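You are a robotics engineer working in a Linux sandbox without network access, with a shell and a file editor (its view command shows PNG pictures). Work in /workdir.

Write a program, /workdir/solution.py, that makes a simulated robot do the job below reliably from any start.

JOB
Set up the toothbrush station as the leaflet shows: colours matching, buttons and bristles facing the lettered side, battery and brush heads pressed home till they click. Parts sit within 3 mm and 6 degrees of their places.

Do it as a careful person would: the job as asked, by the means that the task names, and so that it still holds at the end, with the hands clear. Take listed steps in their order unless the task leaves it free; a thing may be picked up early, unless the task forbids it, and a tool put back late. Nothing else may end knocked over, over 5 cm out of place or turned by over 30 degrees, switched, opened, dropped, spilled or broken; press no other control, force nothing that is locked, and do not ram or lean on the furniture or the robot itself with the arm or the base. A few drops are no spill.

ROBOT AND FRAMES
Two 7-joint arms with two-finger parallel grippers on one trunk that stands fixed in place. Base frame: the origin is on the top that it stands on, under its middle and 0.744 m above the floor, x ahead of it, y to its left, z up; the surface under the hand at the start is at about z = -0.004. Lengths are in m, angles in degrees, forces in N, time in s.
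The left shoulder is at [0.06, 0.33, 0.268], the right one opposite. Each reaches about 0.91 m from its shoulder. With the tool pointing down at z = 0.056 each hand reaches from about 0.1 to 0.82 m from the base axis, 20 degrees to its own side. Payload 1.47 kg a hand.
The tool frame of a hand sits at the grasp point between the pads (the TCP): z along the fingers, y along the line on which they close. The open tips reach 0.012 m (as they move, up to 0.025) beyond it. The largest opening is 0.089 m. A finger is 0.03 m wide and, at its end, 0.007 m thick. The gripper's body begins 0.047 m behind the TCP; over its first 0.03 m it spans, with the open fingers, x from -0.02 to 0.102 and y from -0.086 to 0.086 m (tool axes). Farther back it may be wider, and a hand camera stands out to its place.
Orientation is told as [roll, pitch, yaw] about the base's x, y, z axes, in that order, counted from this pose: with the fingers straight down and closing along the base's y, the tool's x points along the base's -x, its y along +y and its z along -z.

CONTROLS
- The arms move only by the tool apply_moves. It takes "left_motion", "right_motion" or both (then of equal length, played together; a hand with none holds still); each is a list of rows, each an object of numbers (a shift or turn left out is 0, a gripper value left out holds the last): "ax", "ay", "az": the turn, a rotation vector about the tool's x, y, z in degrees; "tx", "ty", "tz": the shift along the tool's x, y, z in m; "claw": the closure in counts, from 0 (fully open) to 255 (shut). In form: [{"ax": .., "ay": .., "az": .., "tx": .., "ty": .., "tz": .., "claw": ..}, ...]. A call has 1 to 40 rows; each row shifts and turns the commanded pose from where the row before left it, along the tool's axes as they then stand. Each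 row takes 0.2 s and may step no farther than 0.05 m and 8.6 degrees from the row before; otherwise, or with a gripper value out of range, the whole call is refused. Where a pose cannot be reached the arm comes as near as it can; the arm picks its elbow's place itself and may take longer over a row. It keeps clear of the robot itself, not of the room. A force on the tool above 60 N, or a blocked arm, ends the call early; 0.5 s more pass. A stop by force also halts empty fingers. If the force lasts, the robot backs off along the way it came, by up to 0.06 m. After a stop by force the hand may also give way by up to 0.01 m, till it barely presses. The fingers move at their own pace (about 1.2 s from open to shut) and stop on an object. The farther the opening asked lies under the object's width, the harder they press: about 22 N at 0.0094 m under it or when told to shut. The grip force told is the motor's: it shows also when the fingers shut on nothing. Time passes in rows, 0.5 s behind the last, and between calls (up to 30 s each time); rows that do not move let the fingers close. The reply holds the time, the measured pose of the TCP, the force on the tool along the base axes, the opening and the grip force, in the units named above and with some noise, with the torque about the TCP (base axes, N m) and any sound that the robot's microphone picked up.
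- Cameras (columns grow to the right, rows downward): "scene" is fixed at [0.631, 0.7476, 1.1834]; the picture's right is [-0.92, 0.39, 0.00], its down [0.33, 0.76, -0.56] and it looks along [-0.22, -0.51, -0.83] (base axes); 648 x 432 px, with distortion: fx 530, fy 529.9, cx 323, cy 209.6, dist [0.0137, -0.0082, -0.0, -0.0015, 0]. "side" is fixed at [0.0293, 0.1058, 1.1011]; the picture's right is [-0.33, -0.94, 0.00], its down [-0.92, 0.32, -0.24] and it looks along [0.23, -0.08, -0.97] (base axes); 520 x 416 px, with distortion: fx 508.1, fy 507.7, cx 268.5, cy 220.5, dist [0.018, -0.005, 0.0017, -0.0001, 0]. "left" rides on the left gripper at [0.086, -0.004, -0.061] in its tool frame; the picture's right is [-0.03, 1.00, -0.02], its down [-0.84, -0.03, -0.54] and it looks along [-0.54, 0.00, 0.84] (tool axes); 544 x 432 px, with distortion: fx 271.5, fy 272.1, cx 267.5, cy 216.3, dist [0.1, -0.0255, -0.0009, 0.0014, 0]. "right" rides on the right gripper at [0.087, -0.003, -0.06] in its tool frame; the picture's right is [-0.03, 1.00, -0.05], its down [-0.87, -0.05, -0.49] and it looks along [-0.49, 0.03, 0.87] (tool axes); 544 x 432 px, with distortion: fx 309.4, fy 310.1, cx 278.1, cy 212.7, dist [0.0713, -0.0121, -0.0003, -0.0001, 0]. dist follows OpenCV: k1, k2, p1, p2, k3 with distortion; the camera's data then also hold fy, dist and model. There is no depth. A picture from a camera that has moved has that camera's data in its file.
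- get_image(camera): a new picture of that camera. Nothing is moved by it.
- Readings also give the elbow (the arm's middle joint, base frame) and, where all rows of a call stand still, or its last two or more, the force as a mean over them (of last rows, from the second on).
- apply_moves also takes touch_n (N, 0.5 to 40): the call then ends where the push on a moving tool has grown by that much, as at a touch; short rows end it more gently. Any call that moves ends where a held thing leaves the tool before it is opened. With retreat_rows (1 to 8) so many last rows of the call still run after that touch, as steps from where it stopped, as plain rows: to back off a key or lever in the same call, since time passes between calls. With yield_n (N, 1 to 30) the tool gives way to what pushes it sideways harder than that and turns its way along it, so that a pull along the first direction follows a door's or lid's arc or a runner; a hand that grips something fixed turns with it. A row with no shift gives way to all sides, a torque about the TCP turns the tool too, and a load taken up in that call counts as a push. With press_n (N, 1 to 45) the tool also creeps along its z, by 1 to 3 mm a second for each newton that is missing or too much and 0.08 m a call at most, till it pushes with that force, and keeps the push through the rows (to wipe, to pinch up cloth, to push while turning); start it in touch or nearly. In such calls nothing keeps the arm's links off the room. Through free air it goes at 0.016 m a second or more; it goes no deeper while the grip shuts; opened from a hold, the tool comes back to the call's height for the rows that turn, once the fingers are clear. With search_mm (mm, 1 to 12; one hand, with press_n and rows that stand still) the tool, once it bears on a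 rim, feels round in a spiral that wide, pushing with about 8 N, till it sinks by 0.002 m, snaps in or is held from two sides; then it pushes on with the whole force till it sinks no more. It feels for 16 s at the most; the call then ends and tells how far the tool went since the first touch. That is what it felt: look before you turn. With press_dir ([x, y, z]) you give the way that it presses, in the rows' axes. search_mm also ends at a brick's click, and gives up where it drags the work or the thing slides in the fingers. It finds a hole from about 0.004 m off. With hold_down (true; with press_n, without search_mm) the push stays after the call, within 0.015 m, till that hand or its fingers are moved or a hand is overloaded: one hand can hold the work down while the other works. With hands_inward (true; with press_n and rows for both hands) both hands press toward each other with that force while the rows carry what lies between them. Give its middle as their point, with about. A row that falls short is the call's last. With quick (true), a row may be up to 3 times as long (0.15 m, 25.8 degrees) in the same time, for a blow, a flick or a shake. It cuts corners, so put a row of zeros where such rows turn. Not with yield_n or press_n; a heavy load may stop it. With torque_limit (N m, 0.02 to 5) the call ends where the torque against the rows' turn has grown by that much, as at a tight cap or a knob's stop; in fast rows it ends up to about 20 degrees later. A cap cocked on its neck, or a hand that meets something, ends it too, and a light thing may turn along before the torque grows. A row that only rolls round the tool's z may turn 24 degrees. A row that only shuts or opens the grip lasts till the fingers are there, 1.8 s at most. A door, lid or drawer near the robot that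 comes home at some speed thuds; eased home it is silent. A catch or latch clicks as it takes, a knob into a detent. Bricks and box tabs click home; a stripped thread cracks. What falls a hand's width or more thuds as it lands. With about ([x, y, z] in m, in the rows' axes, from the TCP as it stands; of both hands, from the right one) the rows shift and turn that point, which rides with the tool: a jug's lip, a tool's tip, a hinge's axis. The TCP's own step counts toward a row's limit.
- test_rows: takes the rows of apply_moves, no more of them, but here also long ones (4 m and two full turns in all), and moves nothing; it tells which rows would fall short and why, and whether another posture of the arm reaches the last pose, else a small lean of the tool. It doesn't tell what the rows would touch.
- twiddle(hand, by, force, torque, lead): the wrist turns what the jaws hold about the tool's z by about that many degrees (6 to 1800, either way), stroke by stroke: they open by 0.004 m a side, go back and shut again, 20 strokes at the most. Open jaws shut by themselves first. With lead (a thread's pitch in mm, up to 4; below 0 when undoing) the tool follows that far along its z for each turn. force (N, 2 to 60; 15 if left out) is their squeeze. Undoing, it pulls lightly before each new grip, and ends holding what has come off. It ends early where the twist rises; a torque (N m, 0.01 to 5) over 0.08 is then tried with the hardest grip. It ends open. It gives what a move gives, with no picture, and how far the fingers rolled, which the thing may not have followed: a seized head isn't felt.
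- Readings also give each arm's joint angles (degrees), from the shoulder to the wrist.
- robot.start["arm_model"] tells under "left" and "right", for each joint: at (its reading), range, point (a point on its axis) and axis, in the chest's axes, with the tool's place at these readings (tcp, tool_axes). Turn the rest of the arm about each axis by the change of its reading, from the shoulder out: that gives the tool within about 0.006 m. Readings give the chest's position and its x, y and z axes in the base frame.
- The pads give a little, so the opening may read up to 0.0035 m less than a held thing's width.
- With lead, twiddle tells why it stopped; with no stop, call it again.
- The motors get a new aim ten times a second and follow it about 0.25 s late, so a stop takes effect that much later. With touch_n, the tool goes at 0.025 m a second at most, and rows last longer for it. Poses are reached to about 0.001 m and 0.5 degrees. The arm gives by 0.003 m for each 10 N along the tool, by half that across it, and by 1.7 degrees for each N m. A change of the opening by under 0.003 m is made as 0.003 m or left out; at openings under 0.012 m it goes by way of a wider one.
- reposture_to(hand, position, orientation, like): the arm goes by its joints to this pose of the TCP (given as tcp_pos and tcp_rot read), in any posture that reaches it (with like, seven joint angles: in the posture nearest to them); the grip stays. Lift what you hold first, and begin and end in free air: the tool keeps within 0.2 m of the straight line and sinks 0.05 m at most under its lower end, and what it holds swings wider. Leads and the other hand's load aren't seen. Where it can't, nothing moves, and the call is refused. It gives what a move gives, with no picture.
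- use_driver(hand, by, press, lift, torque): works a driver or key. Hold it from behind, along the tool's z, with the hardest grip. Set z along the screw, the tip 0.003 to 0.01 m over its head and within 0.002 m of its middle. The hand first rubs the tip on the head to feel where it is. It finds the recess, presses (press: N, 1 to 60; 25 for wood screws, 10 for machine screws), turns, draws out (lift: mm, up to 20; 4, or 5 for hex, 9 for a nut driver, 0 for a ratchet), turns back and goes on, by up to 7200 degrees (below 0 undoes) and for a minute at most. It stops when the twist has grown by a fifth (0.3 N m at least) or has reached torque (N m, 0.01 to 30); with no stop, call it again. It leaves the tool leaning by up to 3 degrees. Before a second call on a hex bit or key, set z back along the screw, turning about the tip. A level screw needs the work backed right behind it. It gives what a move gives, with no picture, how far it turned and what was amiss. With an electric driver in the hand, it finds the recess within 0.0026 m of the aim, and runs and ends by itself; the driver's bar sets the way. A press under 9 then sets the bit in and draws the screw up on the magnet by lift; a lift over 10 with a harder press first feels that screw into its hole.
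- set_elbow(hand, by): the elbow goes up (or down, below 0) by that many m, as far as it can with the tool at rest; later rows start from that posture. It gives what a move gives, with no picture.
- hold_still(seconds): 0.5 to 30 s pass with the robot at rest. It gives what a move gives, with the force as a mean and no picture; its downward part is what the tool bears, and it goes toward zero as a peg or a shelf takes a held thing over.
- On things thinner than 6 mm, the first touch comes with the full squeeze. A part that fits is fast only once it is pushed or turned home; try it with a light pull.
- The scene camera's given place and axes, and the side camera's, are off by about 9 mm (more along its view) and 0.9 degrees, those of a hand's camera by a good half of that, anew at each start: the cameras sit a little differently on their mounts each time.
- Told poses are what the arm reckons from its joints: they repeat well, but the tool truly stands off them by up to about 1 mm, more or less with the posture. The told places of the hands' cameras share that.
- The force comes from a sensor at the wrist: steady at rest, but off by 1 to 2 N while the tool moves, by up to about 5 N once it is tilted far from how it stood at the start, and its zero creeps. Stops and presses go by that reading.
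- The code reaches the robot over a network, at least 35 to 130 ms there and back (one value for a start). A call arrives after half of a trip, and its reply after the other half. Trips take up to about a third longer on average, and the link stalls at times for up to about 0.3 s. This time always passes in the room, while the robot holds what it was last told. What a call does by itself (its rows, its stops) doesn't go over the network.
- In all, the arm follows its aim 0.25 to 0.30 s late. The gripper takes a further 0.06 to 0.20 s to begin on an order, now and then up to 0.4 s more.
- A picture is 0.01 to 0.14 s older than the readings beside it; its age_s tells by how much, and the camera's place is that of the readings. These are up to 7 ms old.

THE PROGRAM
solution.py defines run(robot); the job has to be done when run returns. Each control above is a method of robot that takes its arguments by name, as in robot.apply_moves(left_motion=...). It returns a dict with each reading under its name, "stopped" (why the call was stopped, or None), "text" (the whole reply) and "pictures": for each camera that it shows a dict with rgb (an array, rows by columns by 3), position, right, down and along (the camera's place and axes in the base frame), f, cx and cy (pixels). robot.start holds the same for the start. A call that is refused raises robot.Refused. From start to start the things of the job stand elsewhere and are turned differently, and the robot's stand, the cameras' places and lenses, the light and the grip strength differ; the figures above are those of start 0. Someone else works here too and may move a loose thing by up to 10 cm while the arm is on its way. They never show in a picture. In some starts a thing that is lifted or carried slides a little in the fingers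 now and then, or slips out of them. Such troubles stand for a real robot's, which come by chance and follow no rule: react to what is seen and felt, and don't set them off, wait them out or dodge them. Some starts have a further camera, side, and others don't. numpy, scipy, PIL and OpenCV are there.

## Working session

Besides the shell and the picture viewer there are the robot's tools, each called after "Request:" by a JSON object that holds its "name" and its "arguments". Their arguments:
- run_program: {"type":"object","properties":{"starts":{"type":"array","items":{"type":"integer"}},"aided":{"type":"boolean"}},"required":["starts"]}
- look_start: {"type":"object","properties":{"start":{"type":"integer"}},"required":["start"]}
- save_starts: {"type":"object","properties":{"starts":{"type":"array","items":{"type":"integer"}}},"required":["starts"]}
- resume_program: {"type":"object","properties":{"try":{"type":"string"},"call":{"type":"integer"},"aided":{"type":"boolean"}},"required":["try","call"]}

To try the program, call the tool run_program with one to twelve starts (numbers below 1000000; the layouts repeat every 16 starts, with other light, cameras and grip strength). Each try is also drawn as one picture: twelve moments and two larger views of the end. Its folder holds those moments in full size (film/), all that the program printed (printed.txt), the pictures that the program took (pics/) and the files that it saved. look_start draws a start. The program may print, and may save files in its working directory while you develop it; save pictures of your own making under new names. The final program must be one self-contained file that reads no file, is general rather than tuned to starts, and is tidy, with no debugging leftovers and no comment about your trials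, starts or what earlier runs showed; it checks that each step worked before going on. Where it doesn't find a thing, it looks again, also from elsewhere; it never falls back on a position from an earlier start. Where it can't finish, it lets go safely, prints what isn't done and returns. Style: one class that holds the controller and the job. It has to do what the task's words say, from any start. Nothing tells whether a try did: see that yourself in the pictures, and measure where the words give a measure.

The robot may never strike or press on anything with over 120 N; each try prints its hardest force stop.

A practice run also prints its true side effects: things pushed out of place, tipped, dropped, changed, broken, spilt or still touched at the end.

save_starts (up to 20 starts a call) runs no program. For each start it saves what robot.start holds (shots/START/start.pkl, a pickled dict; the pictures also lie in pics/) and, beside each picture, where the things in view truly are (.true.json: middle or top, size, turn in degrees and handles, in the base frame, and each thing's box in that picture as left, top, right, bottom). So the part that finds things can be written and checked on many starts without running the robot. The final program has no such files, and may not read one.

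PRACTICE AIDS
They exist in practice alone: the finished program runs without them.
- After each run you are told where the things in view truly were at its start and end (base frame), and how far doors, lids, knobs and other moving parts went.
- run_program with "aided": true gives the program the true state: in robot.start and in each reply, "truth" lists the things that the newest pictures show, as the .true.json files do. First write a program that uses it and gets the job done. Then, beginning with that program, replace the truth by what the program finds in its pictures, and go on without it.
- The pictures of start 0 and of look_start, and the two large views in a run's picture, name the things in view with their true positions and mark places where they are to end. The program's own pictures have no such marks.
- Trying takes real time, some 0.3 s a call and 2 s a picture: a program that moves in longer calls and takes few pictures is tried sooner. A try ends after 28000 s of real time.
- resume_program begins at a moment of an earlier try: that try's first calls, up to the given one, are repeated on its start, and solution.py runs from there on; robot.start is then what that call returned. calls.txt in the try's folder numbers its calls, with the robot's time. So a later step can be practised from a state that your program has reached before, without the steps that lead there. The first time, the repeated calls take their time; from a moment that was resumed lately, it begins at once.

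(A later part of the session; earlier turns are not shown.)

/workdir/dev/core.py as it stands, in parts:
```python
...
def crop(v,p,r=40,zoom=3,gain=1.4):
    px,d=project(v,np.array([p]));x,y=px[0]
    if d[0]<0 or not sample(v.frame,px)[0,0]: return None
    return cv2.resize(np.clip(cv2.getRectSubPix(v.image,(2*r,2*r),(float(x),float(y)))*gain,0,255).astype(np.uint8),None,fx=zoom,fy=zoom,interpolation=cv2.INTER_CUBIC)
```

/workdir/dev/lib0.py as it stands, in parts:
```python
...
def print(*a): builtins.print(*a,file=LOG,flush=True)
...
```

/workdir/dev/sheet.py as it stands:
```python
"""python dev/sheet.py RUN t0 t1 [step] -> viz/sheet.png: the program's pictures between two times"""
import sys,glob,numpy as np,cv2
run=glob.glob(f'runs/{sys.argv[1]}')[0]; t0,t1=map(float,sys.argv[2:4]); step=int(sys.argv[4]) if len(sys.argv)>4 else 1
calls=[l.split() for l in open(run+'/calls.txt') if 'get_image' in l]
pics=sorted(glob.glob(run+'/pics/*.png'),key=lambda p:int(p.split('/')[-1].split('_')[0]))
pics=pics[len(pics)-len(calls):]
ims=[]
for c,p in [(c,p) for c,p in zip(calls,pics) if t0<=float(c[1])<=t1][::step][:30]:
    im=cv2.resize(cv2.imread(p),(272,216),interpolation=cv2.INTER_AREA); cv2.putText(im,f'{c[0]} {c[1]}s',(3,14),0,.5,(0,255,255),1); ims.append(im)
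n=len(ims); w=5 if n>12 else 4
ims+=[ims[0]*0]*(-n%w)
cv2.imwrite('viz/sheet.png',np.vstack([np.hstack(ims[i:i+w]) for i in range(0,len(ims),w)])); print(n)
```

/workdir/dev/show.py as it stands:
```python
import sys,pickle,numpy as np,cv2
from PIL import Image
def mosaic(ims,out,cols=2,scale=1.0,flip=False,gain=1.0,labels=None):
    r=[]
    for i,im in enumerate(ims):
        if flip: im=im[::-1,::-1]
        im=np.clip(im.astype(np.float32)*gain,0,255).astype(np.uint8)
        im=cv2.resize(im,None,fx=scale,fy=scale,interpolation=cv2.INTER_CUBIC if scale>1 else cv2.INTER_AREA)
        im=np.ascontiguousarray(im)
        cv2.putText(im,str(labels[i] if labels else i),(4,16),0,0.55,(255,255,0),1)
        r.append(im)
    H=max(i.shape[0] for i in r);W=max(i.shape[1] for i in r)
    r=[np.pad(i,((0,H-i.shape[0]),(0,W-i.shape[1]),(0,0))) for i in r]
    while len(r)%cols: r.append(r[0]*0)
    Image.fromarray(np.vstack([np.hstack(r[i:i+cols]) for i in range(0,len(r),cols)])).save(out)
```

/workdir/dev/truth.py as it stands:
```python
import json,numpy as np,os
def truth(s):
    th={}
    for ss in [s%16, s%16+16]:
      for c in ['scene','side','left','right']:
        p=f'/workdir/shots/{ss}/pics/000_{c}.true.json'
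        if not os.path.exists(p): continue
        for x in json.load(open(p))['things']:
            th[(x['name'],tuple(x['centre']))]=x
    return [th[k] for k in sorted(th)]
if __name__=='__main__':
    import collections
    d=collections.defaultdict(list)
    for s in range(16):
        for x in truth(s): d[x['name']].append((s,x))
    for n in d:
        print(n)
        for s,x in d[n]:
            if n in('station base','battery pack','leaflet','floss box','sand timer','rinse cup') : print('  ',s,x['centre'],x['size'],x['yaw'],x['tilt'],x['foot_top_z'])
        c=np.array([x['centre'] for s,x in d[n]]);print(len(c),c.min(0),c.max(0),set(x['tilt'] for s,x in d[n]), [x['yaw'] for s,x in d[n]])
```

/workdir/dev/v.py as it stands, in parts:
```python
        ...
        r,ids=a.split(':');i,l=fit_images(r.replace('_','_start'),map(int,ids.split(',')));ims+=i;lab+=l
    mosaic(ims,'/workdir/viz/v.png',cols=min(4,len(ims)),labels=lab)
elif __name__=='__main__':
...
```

View /workdir/runs/037_start110/film.png

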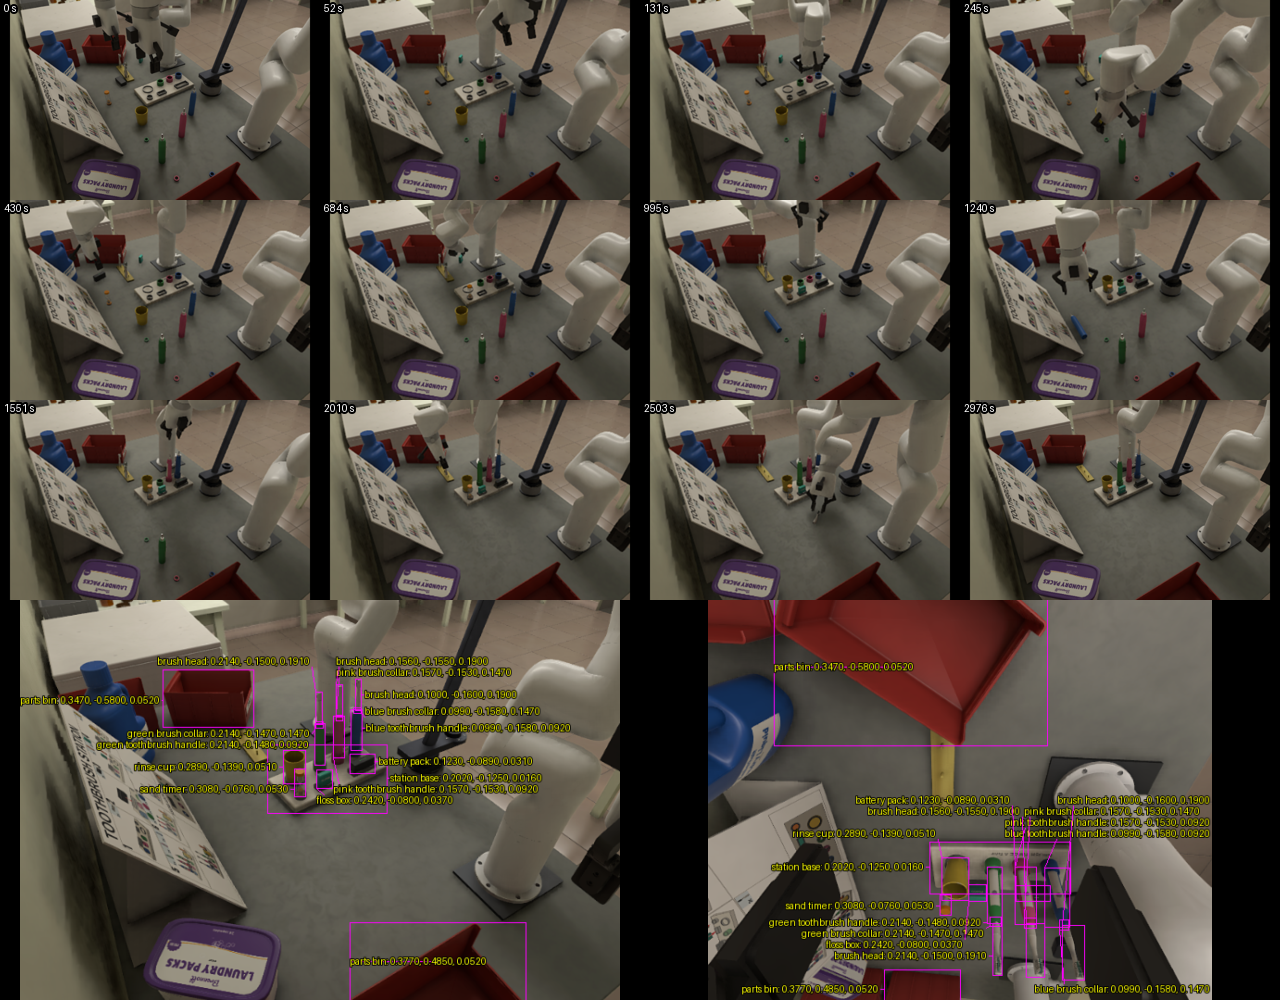

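```bash
cd /workdir && python dev/sheet.py 037_start110 1990 2320
```

```text
30
```

View /workdir/viz/sheet.png

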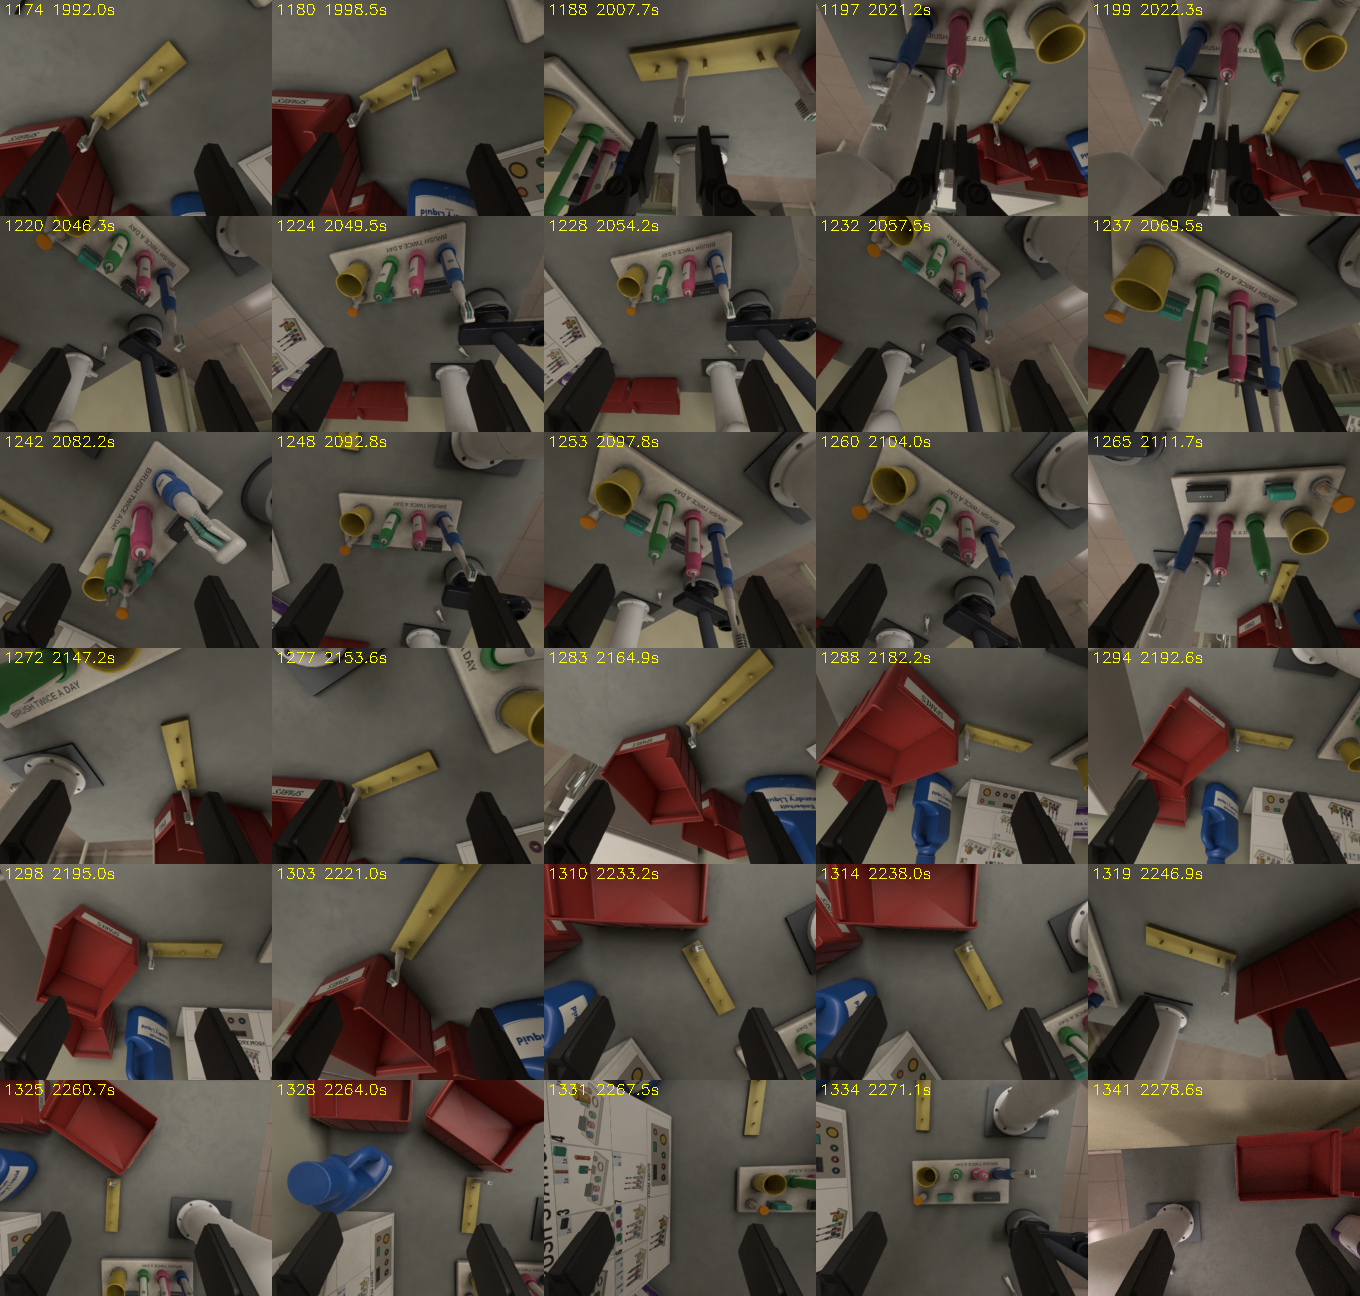

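```bash
cd /workdir && python dev/sheet.py 037_start110 2300 2700; sed -n 1197,1221p runs/037_start110/calls.txt | tr '\n' ';'
```

```text
29
1197 2021.2 s get_image;1198 2022.2 s apply_moves;1199 2022.3 s get_image;1200 2023.5 s apply_moves;1201 2026.4 s apply_moves;1202 2027.2 s apply_moves;1203 2028.0 s apply_moves;1204 2028.8 s apply_moves;1205 2029.7 s apply_moves;1206 2030.7 s apply_moves;1207 2031.5 s apply_moves;1208 2032.3 s apply_moves;1209 2033.2 s apply_moves;1210 2034.0 s apply_moves;1211 2034.8 s apply_moves;1212 2036.0 s apply_moves;1213 2037.0 s apply_moves;1214 2037.7 s test_rows;1215 2039.2 s apply_moves;1216 2043.2 s reposture_to;1217 2043.3 s test_rows;1218 2044.3 s apply_moves;1219 2046.2 s apply_moves;1220 2046.3 s get_image;1221 2047.0 s test_rows;
```

View /workdir/viz/sheet.png

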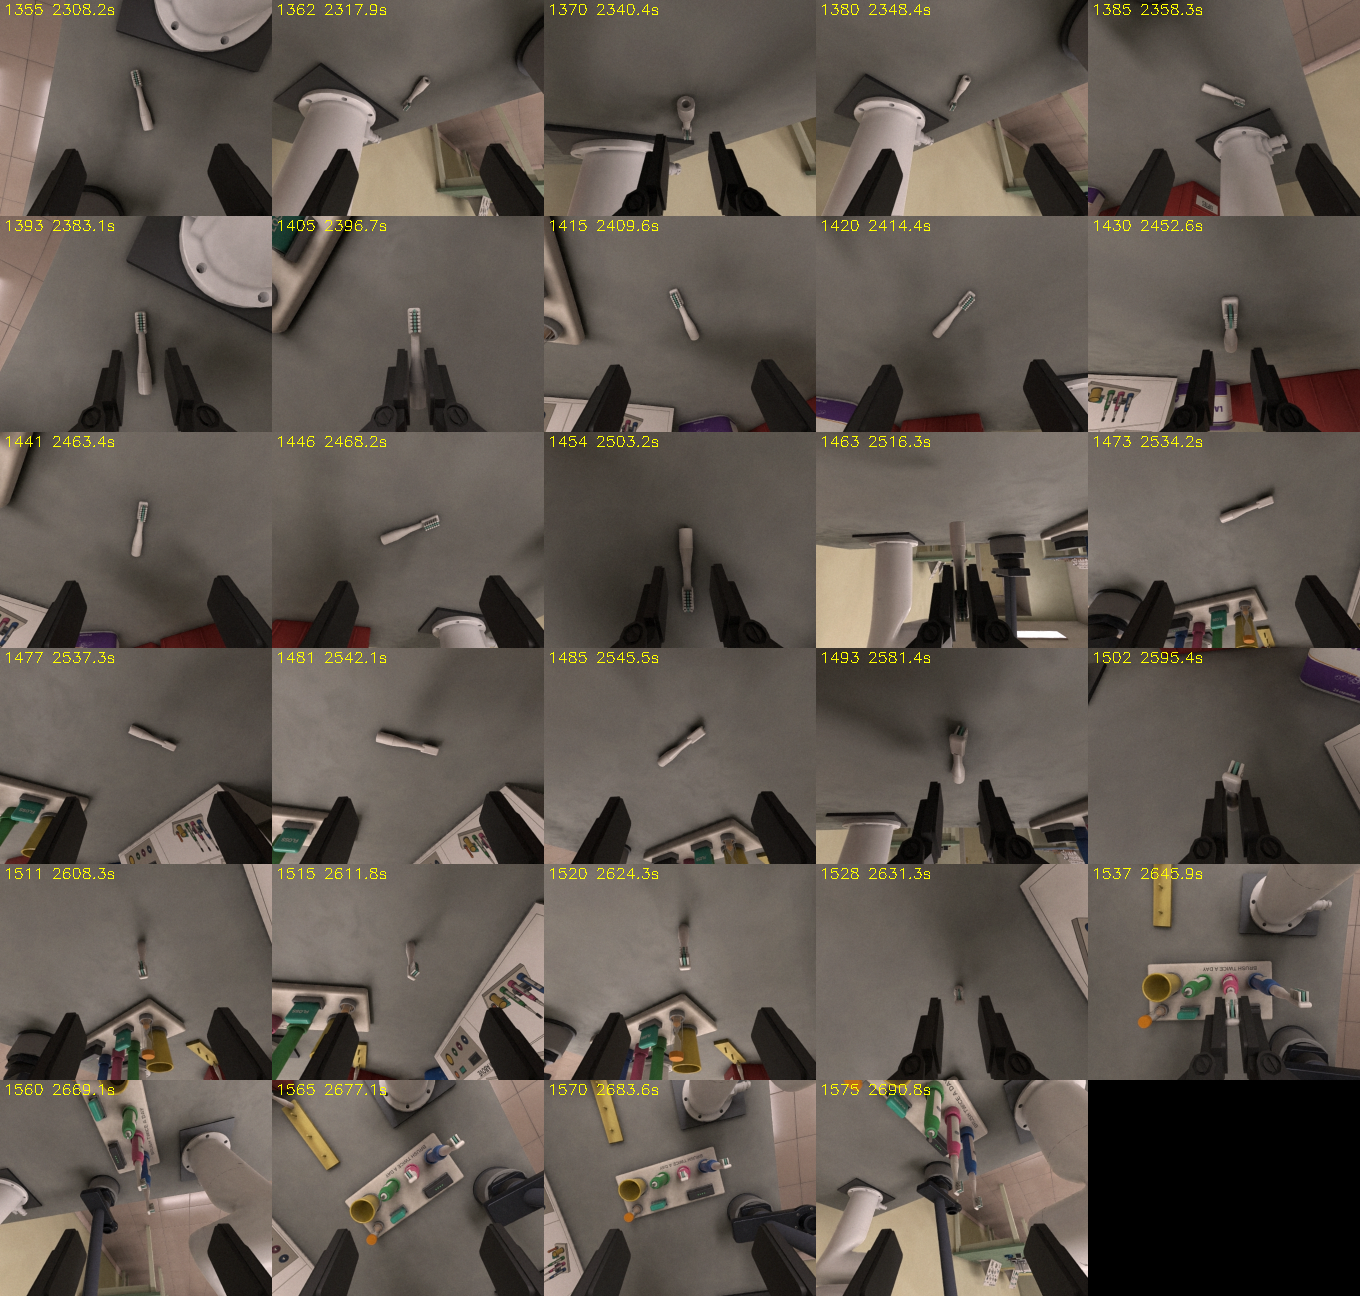

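```bash
cd /workdir && cat dev/v.py; cat > dev/pv.py <<'E'
"""python dev/pv.py RUN call call ... -> viz/v.png (pictures of a final-build run, by call number)"""
import sys,glob,numpy as np,cv2
run=glob.glob(f'runs/{sys.argv[1]}')[0]
calls=[l.split() for l in open(run+'/calls.txt') if 'get_image' in l]
pics=sorted(glob.glob(run+'/pics/*.png'),key=lambda p:int(p.split('/')[-1].split('_')[0]))
pics=dict(zip([c[0] for c in calls],pics[len(pics)-len(calls):]))
ims=[]
for a in sys.argv[2:]:
    c,*crop=a.split(':'); im=cv2.imread(pics[c]); print(c,pics[c])
    if crop:
        x,y,r=map(int,crop[0].split(',')); im=cv2.resize(im[max(y-int(r*.8),0):y+int(r*.8),max(x-r,0):x+r],(544,432),interpolation=cv2.INTER_CUBIC)
    im=np.clip(im*1.5,0,255).astype('uint8'); cv2.putText(im,c,(3,14),0,.5,(0,255,255),1); ims.append(im)
w=2 if len(ims)<=4 else 3
ims+=[ims[0]*0]*(-len(ims)%w)
cv2.imwrite('viz/v.png',np.vstack([np.hstack(ims[i:i+w]) for i in range(0,len(ims),w)]))
E
python dev/pv.py 037_start110 1188:272,216,130 1197:272,250,170 1199:272,250,170 1520:280,180,70 1528:285,260,60 1537:288,270,90
```

```text
# viewer: python dev/v.py RUN fits 3 4 5 | views 10 11 | map 0
import sys
sys.path.insert(0,'/workdir/dev')
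from core import *
def data(run):
    d=sorted(glob.glob(f'/workdir/runs/{run}'))[-1]
    return pickle.load(open(d+'/data.pkl','rb'))
def getview(D,i):
    e=D['views'][i];p=dict(e['picture']);p['rgb']=cv2.imdecode(p['rgb'],-1)
    v=make_view(p,e['hand']);v.pose=e['pose'];v.tool=e['tool'];v.truth=e['truth'];v.width=e['width'];v.index=i;v.call=e['call']
    v.clear=np.unpackbits(e['clear'])[:v.frame.size].reshape(v.frame.shape).copy();return v
def fit_images(run,ids,size=380):
    D=data(run);ims=[];lab=[]
    for k in ids:
        f=D['fits'][k]
        for i in f['views']:
            v=getview(D,i);v.image=v.image*np.where(v.clear[...,None]>0,1,np.array([1,.85,.7],np.float32))
            box=None
            if f['name']=='base':
                x,y=project(v,apply(v.tool,UP*0.05))[0].astype(int);box=[max(x-110,0),max(y-110,0),x+110,y+80]
            ims.append(overlay(v,[([Record(**s) for s in f['solids']],f['pose'],f['scale'])],zoom=-size,pad=25,box=box));lab.append(f"{k}/{i} {f['name']} {f['quality']:.2f}")
    return ims,lab
if __name__=='__main__' and ':' in sys.argv[1]:
    ims=[];lab=[]
    for a in sys.argv[1:]:
        r,ids=a.split(':');i,l=fit_images(r.replace('_','_start'),map(int,ids.split(',')));ims+=i;lab+=l
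    mosaic(ims,'/workdir/viz/v.png',cols=min(4,len(ims)),labels=lab)
elif __name__=='__main__':
    D=data(sys.argv[1]);ims=[];lab=[];mode=sys.argv[2];ids=[int(a) for a in sys.argv[3:]]
    if mode=='fits': pass
    elif mode=='views':
        mosaic([getview(D,i).image for i in ids],'/workdir/viz/v.png',cols=min(3,len(ids)),labels=ids,gain=1.3,scale=1 if len(ids)>1 else 2)
    elif mode=='map':
        m=D['maps'][ids[0]];im=np.dstack([np.clip(m['heights'].astype(float)*600+80*(m['heights']>0),0,255)]*3).astype(np.uint8)
        for t in make_parts()+[Record(name='base',skin=skin(BASE,.005))]:
            if m['poses'][t.name] is not None: im[footprint(apply(m['poses'][t.name],t.skin*m['scale']),0.001)]=(0,255,0)
        mosaic([im.transpose(1,0,2)[::-1,::-1]],'/workdir/viz/v.png',cols=1,scale=1.6)
1188 runs/037_start110/pics/1249_right.png
1197 runs/037_start110/pics/1259_right.png
1199 runs/037_start110/pics/1261_right.png
1520 runs/037_start110/pics/1586_left.png
1528 runs/037_start110/pics/1594_left.png
1537 runs/037_start110/pics/1604_left.png
```

View /workdir/viz/v.png

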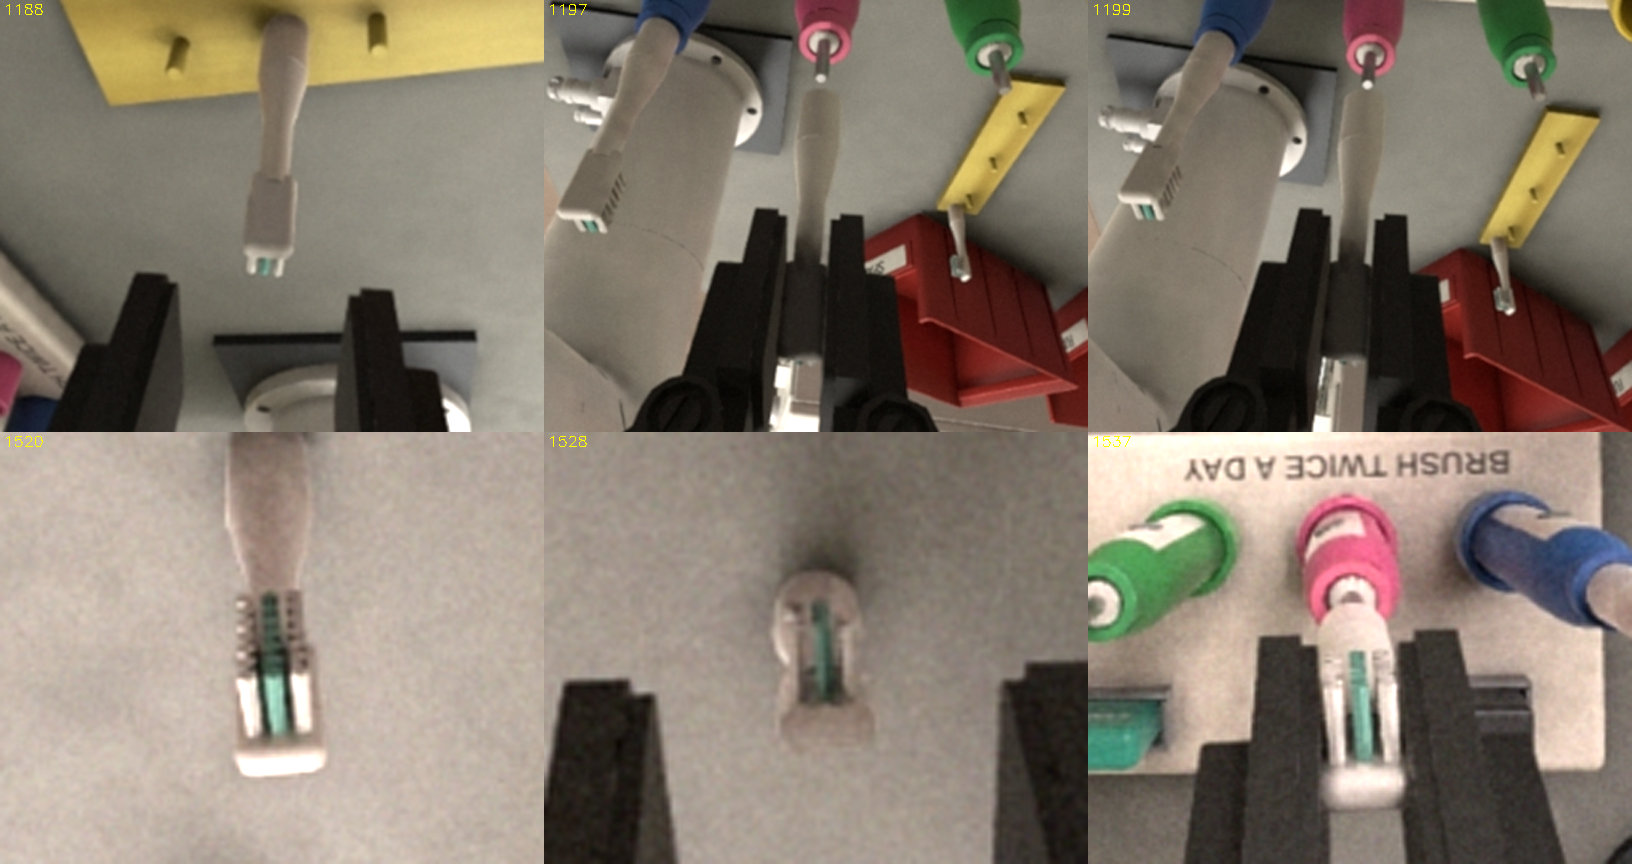

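```bash
cd /workdir && for i in 1249 1259 1261; do cat runs/037_start110/pics/${i}_right.json | tr -d ' \n' | cut -c1-600; echo; done; ls runs/037_start110/pics | head -8; cat dev/core.py | head -60; cat dev/hooks.py | head -120
```

```text
{"position":[0.4214,-0.3566,0.161],"right":[-0.1821,-0.9798,-0.0825],"down":[-0.6502,0.0571,0.7576],"along":[-0.7376,0.1917,-0.6474],"f":303.7,"cx":264.7,"cy":212.8,"fy":304.3,"dist":[0.0772,-0.0334,0.0006,0.002,0],"model":"radial","age_s":0.129}

{"position":[0.1521,-0.05,0.295],"right":[0.9903,0.1128,-0.0819],"down":[0.1354,-0.6387,0.7574],"along":[0.0332,-0.7611,-0.6477],"f":303.7,"cx":264.7,"cy":212.8,"fy":304.3,"dist":[0.0772,-0.0334,0.0006,0.002,0],"model":"radial","age_s":0.132}

{"position":[0.152,-0.0557,0.3117],"right":[0.9894,0.121,-0.0807],"down":[0.1431,-0.7095,0.69],"along":[0.0263,-0.6942,-0.7193],"f":303.7,"cx":264.7,"cy":212.8,"fy":304.3,"dist":[0.0772,-0.0334,0.0006,0.002,0],"model":"radial","age_s":0.111}

000_left.json
000_left.png
000_right.json
000_right.png
000_scene.json
000_scene.png
000_side.json
000_side.png
import sys,glob,pickle,time
sys.path.insert(0,'/workdir/dev')
open('/tmp/allsrc.py','w').write(''.join(open(_f).read() for _f in sorted(glob.glob('/workdir/src/[a-y]_*.py'))));exec(compile(open('/tmp/allsrc.py').read(),'/tmp/allsrc.py','exec'))
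from show import mosaic
from truth import truth
np.set_printoptions(precision=4,suppress=True,linewidth=200)
def load(run):
    vs=[]
    for p in pickle.load(open(f'/workdir/runs/{run}/shots.pkl','rb')):
        v=make_view(p,p['cam']);v.tag=p['tag'];v.o=o=p['o'];h=v.hand;v.truth=p['truth']
        v.tools={}
        for k in SIDES:
            T=shift(*o[k+'_tcp_pos']);T[:3,:3]=Rotation.from_euler('xyz',o[k+'_tcp_rot'],degrees=True).as_matrix()@np.diag([-1,1,-1]);v.tools[k]=T
        v.tool=v.tools[h];v.width=o[h+'_gripper_width'];vs.append(v)
    return vs
def overlay(v,items,zoom=3,box=None,gain=1.4,pad=12):
    allp=[]
    for solids,pose,scale in items:
        eye=apply(inverse(pose),v.pose[:3,3])/scale
        p=outline(solids,eye,max(0.8*MM,np.linalg.norm(eye)/v.lens[0,0]*2.0))[0]
        px,d=project(v,apply(pose,p*scale));allp.append(px[d>0.01])
    px=np.vstack(allp);H,W=v.image.shape[:2]
    if box is None: box=[int(np.clip(px[:,0].min()-pad,0,W-20)),int(np.clip(px[:,1].min()-pad,0,H-20)),int(np.clip(px[:,0].max()+pad,20,W)),int(np.clip(px[:,1].max()+pad,20,H))]
    if box=='full': box=[0,0,W,H]
    im=v.image[box[1]:box[3],box[0]:box[2]]
    if zoom<0: zoom=-zoom/max(im.shape[:2])
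    im=cv2.resize(np.clip(im*gain,0,255).astype(np.uint8),None,fx=zoom,fy=zoom,interpolation=cv2.INTER_CUBIC)
    for x,y in np.clip((px-box[:2]+0.5)*zoom-0.5,-1e4,1e4): cv2.circle(im,(int(round(x)),int(round(y))),1 if zoom>2 else 0,(0,255,255),-1)
    return im
from scipy.spatial import cKDTree
def shape_rows(prof,make,par,pose,scale,keys):
    v=prof.view;eye=apply(inverse(pose),v.pose[:3,3])/scale;sp=max(1.2*MM,2.5*np.linalg.norm(eye)/v.lens[0,0])
    cols=[]
    for k in keys:
        q=dict(par);q[k]+=1e-3
        P=np.concatenate([p+s.at for s in make(Record(**q)) for p,n in CONTOURS[s.form](s,eye-s.at,sp)])
        P=apply(pose,P*scale);d,i=cKDTree(P).query(prof.points)
        cols.append(np.where(d<1e-5,np.sum((P[i]-prof.points)*prof.pull,1)/1e-3,0))
    return np.array(cols).T
def fit_shape(groups,make,par,fixed=(),free=(2,2,0,0,0,3),its=5):
    """groups: list of [views,pose,scale]"""
    keys=[k for k in par if k not in fixed];par=dict(par)
    for it in range(its):
        profs=[];rows=[]
        for gi,(views,pose,scale) in enumerate(groups):
            for v in views:
                p=border_profiles(v,make(Record(**par)),pose,scale,3*MM)
                if p is None: continue
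                profs.append(p);rows.append(np.hstack([shape_rows(p,make,par,pose,scale,keys)]+[motion_rows(p,pose[:3,3])*(g==gi) for g in range(len(groups))]))
        sp=np.r_[[1.0]*len(keys),np.tile(np.r_[np.array(free[:3])*MM,np.radians(free[3:])],len(groups))]
        st=settle(profs,rows,sp,sp*0,sp*0,(3,2,1.5) if it<2 else (1.5,1,1))
        for k,d in zip(keys,st): par[k]+=d
        for gi,g in enumerate(groups):
            s=st[len(keys)+6*gi:][:6];g[1]=placed(twist(s)@g[1],g[1][:3,3]+s[:3])
    w=np.concatenate([nearest_borders(p,r@st,1.0)[1] for p,r in zip(profs,rows)])
    print({k:round(float(x),2) for k,x in par.items()},'q',round(w.mean(),3))
    return par
def darkmask(v): v.clear=v.frame*(1-cv2.dilate(cv2.morphologyEx((v.image.max(2)<45).astype(np.uint8),cv2.MORPH_OPEN,np.ones((25,25))),np.ones((11,11))))
RUNS=['005_start0','005_start3','005_start6','005_start8','005_start12','005_start13']
def survey(run):


# ---- development hooks
import pickle as _pickle, time as _time, traceback as _tb
np.set_printoptions(precision=4, suppress=True, linewidth=220)
_LOG = open("log.txt", "w"); _D = dict(views=[], fits=[], maps=[]); _S = Record(t=0, n=0, truth={}, last=None, t0=_time.time())
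def note(*a):
    print(f"[{_S.n} {_S.t:.0f}]", *a, file=_LOG, flush=True)
def where():
    import sys
    return ">".join(f.name for f in _tb.extract_tb(sys.exc_info()[2]))
def show(p):
    return None if p is None else f"{p[:3, 3].round(4)} yaw {heading(p[:3, 0]):.1f} lean {lean(p):.1f}"
def keep_view(job, view):
    view.index = len(_D["views"])
    p = dict(_S.last["pictures"][view.hand]); p["rgb"] = cv2.imencode(".png", np.asarray(p["rgb"], np.uint8))[1]
    _D["views"].append(dict(picture=p, hand=view.hand, pose=view.pose, tool=view.tool, width=job.opening(), call=_S.n, truth=_S.last.get("truth"), clear=np.packbits(view.clear > 0)))
    for x in _S.last.get("truth") or []:
        old = _S.truth.setdefault(x["name"], [])
        if not any(np.abs(np.array(x["centre"]) - o["centre"]).max() < 0.0015 and abs(wrap(x["yaw"] - o["yaw"])) < 2 for o in old[-8 if "head" in x["name"] or "bin" in x["name"] else -1:]):
            old.append(x); note("   truth", x["name"], x["centre"], x["yaw"], x["tilt"])
def keep_fit(job, views, thing, solids, before, after, fit):
    _D["fits"].append(dict(views=[v.index for v in views], name=thing.name, solids=[vars(s) for s in solids], before=before, pose=after, quality=fit.quality, scale=job.scale))
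    d = untwist(inverse(before) @ after)
    note("  fit", len(_D["fits"]) - 1, thing.name, [v.index for v in views], f"q {fit.quality:.2f} sh {fit.share:.2f}", "d", ((after - before)[:3, 3] * 1000).round(1), np.degrees(d[3:]).round(1), show(after))
def keep_map(job):
    _D["maps"].append(dict(heights=job.heights.astype(np.float16), level=job.level, scale=job.scale, call=_S.n, done=[k for k, t in job.things.items() if t.done], poses={k: t.pose for k, t in job.things.items()}, corrections={k: h.correction for k, h in job.hands.items()}))
def keep_state(job):
    import zlib
    _D.setdefault("states", {})[_S.n] = zlib.compress(_pickle.dumps(dict(
        job={k: v for k, v in vars(job).items() if k in ("scale", "level", "trouble", "ready", "upset", "depth")}, heights=job.heights.astype(np.float16),
        hand=job.hand.name, dropped=job.dropped and job.dropped.name, load=job.load and dict(vars(job.load), thing=job.load.thing.name), hands=job.hands,
        things={k: {a: getattr(t, a) for a in ("pose", "done", "clicked", "missed", "fell", "merit", "shifts", "cramped", "bumps", "last_seen") if hasattr(t, a)} for k, t in job.things.items()},
        reading={k: v for k, v in job.reading.items() if k not in ("pictures", "truth")})))
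    note("STATE")
def load_state(job, blob):
    import zlib
    s = _pickle.loads(zlib.decompress(blob)); vars(job).update(s["job"]); job.heights = s["heights"].astype(float); job.hands = s["hands"]; job.hand = job.hands[s["hand"]]
    job.dropped = s["dropped"] and job.things[s["dropped"]]; job.load = s["load"] and Record(**dict(s["load"], thing=job.things[s["load"]["thing"]])); job.reading = s["reading"]
    for k, t in s["things"].items(): vars(job.things[k]).update(t)
_RESUME = None
_CHAOS = {}
class _Spy:
    def __init__(s, r): s.r = r; s.start = r.start; s.Refused = r.Refused
    def __getattr__(s, name):
        def call(**k):
            _S.n += 1
            key = next((a for a in k if a.endswith("_motion")), None); job = _S.job; chaos = False
            if _CHAOS and name == "apply_moves" and job.load and len(k[key]) > 4 and len(k) == 1 and job.load.thing.name not in _S.spared:
                _S.spared.add(job.load.thing.name)
                if _S.rng.random() < _CHAOS.get(job.load.thing.name.split()[-1], 0):
                    n = int(_S.rng.integers(max(0, len(k[key]) - _CHAOS.get("last", 99)), len(k[key]))); rows = [dict(r) for r in k[key][:n + 3]]; chaos = True
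                    rows[n]["claw"] = max(0, int(255 * (1 - (job.load.width + 0.005) / WIDEST)))
                    note("CHAOS", job.load.thing.name, n, len(k[key]))
                    k[key] = rows[:33] + [{"tx": 0.0}] * 5 + [{"claw": 255}]
            try: o = getattr(s.r, name)(**k)
            except s.r.Refused as e:
                note("REFUSED", name, e); raise
            if chaos: o["stopped"] = "chaos"
            _S.last = o; _S.t = o.get("time", _S.t)
            if name == "test_rows":
                if "short" in o["text"]: note("   test", o["text"][:200])
            elif name != "get_image":
                h = k.get("hand") or ("left" if "left_motion" in k else "right")
                extra = {a: b for a, b in o.items() if not a.startswith(("left", "right", "chest", "stopped in")) and a not in ("text", "time", "truth", "pictures", "arm_model") and b}
                note("    .", name[:5], h[0], len(k.get(h + "_motion", [])), {a: b for a, b in k.items() if a in ("touch_n", "press_n", "search_mm", "yield_n")} or "", o[h + "_tcp_pos"], o[h + "_tcp_rot"], "F", o[h + "_wrist_force"], "w", o[h + "_gripper_width"], "q", np.round(o[h + "_joint angles"]).astype(int), str(extra).replace("the force on the tool changed by as much as was asked; the commanded pose now lies on the row's line, as far along as the tool got", "TOUCH").replace("; the commanded pose is now the measured one", ";=")[:400] if extra else "")
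            return o
        return call
def run(robot):
    spy = _Spy(robot)
    if _RESUME:
        import zlib
        spy.start, blob, _S.n = min(_pickle.loads(_RESUME), key=lambda r: sum(np.abs(np.subtract(_pickle.loads(zlib.decompress(r[1]))["reading"][h + "_tcp_pos"], robot.start[h + "_tcp_pos"])).sum() for h in SIDES))
    job = _S.job = StationSetup(spy); _S.spared = set(); _S.rng = np.random.default_rng(0 if _RESUME else int(np.sum(robot.start["pictures"]["left"]["rgb"])))
    if _RESUME: load_state(job, blob)
    try: job.run()
    except Exception:
        note("CRASH", _tb.format_exc()); raise
    finally:
        note("END real", round(_time.time() - _S.t0), "cpu", round(_time.process_time()), "undone", [t.name for t in job.parts if not t.done])
        _pickle.dump(_D, open("data.pkl", "wb"))
```

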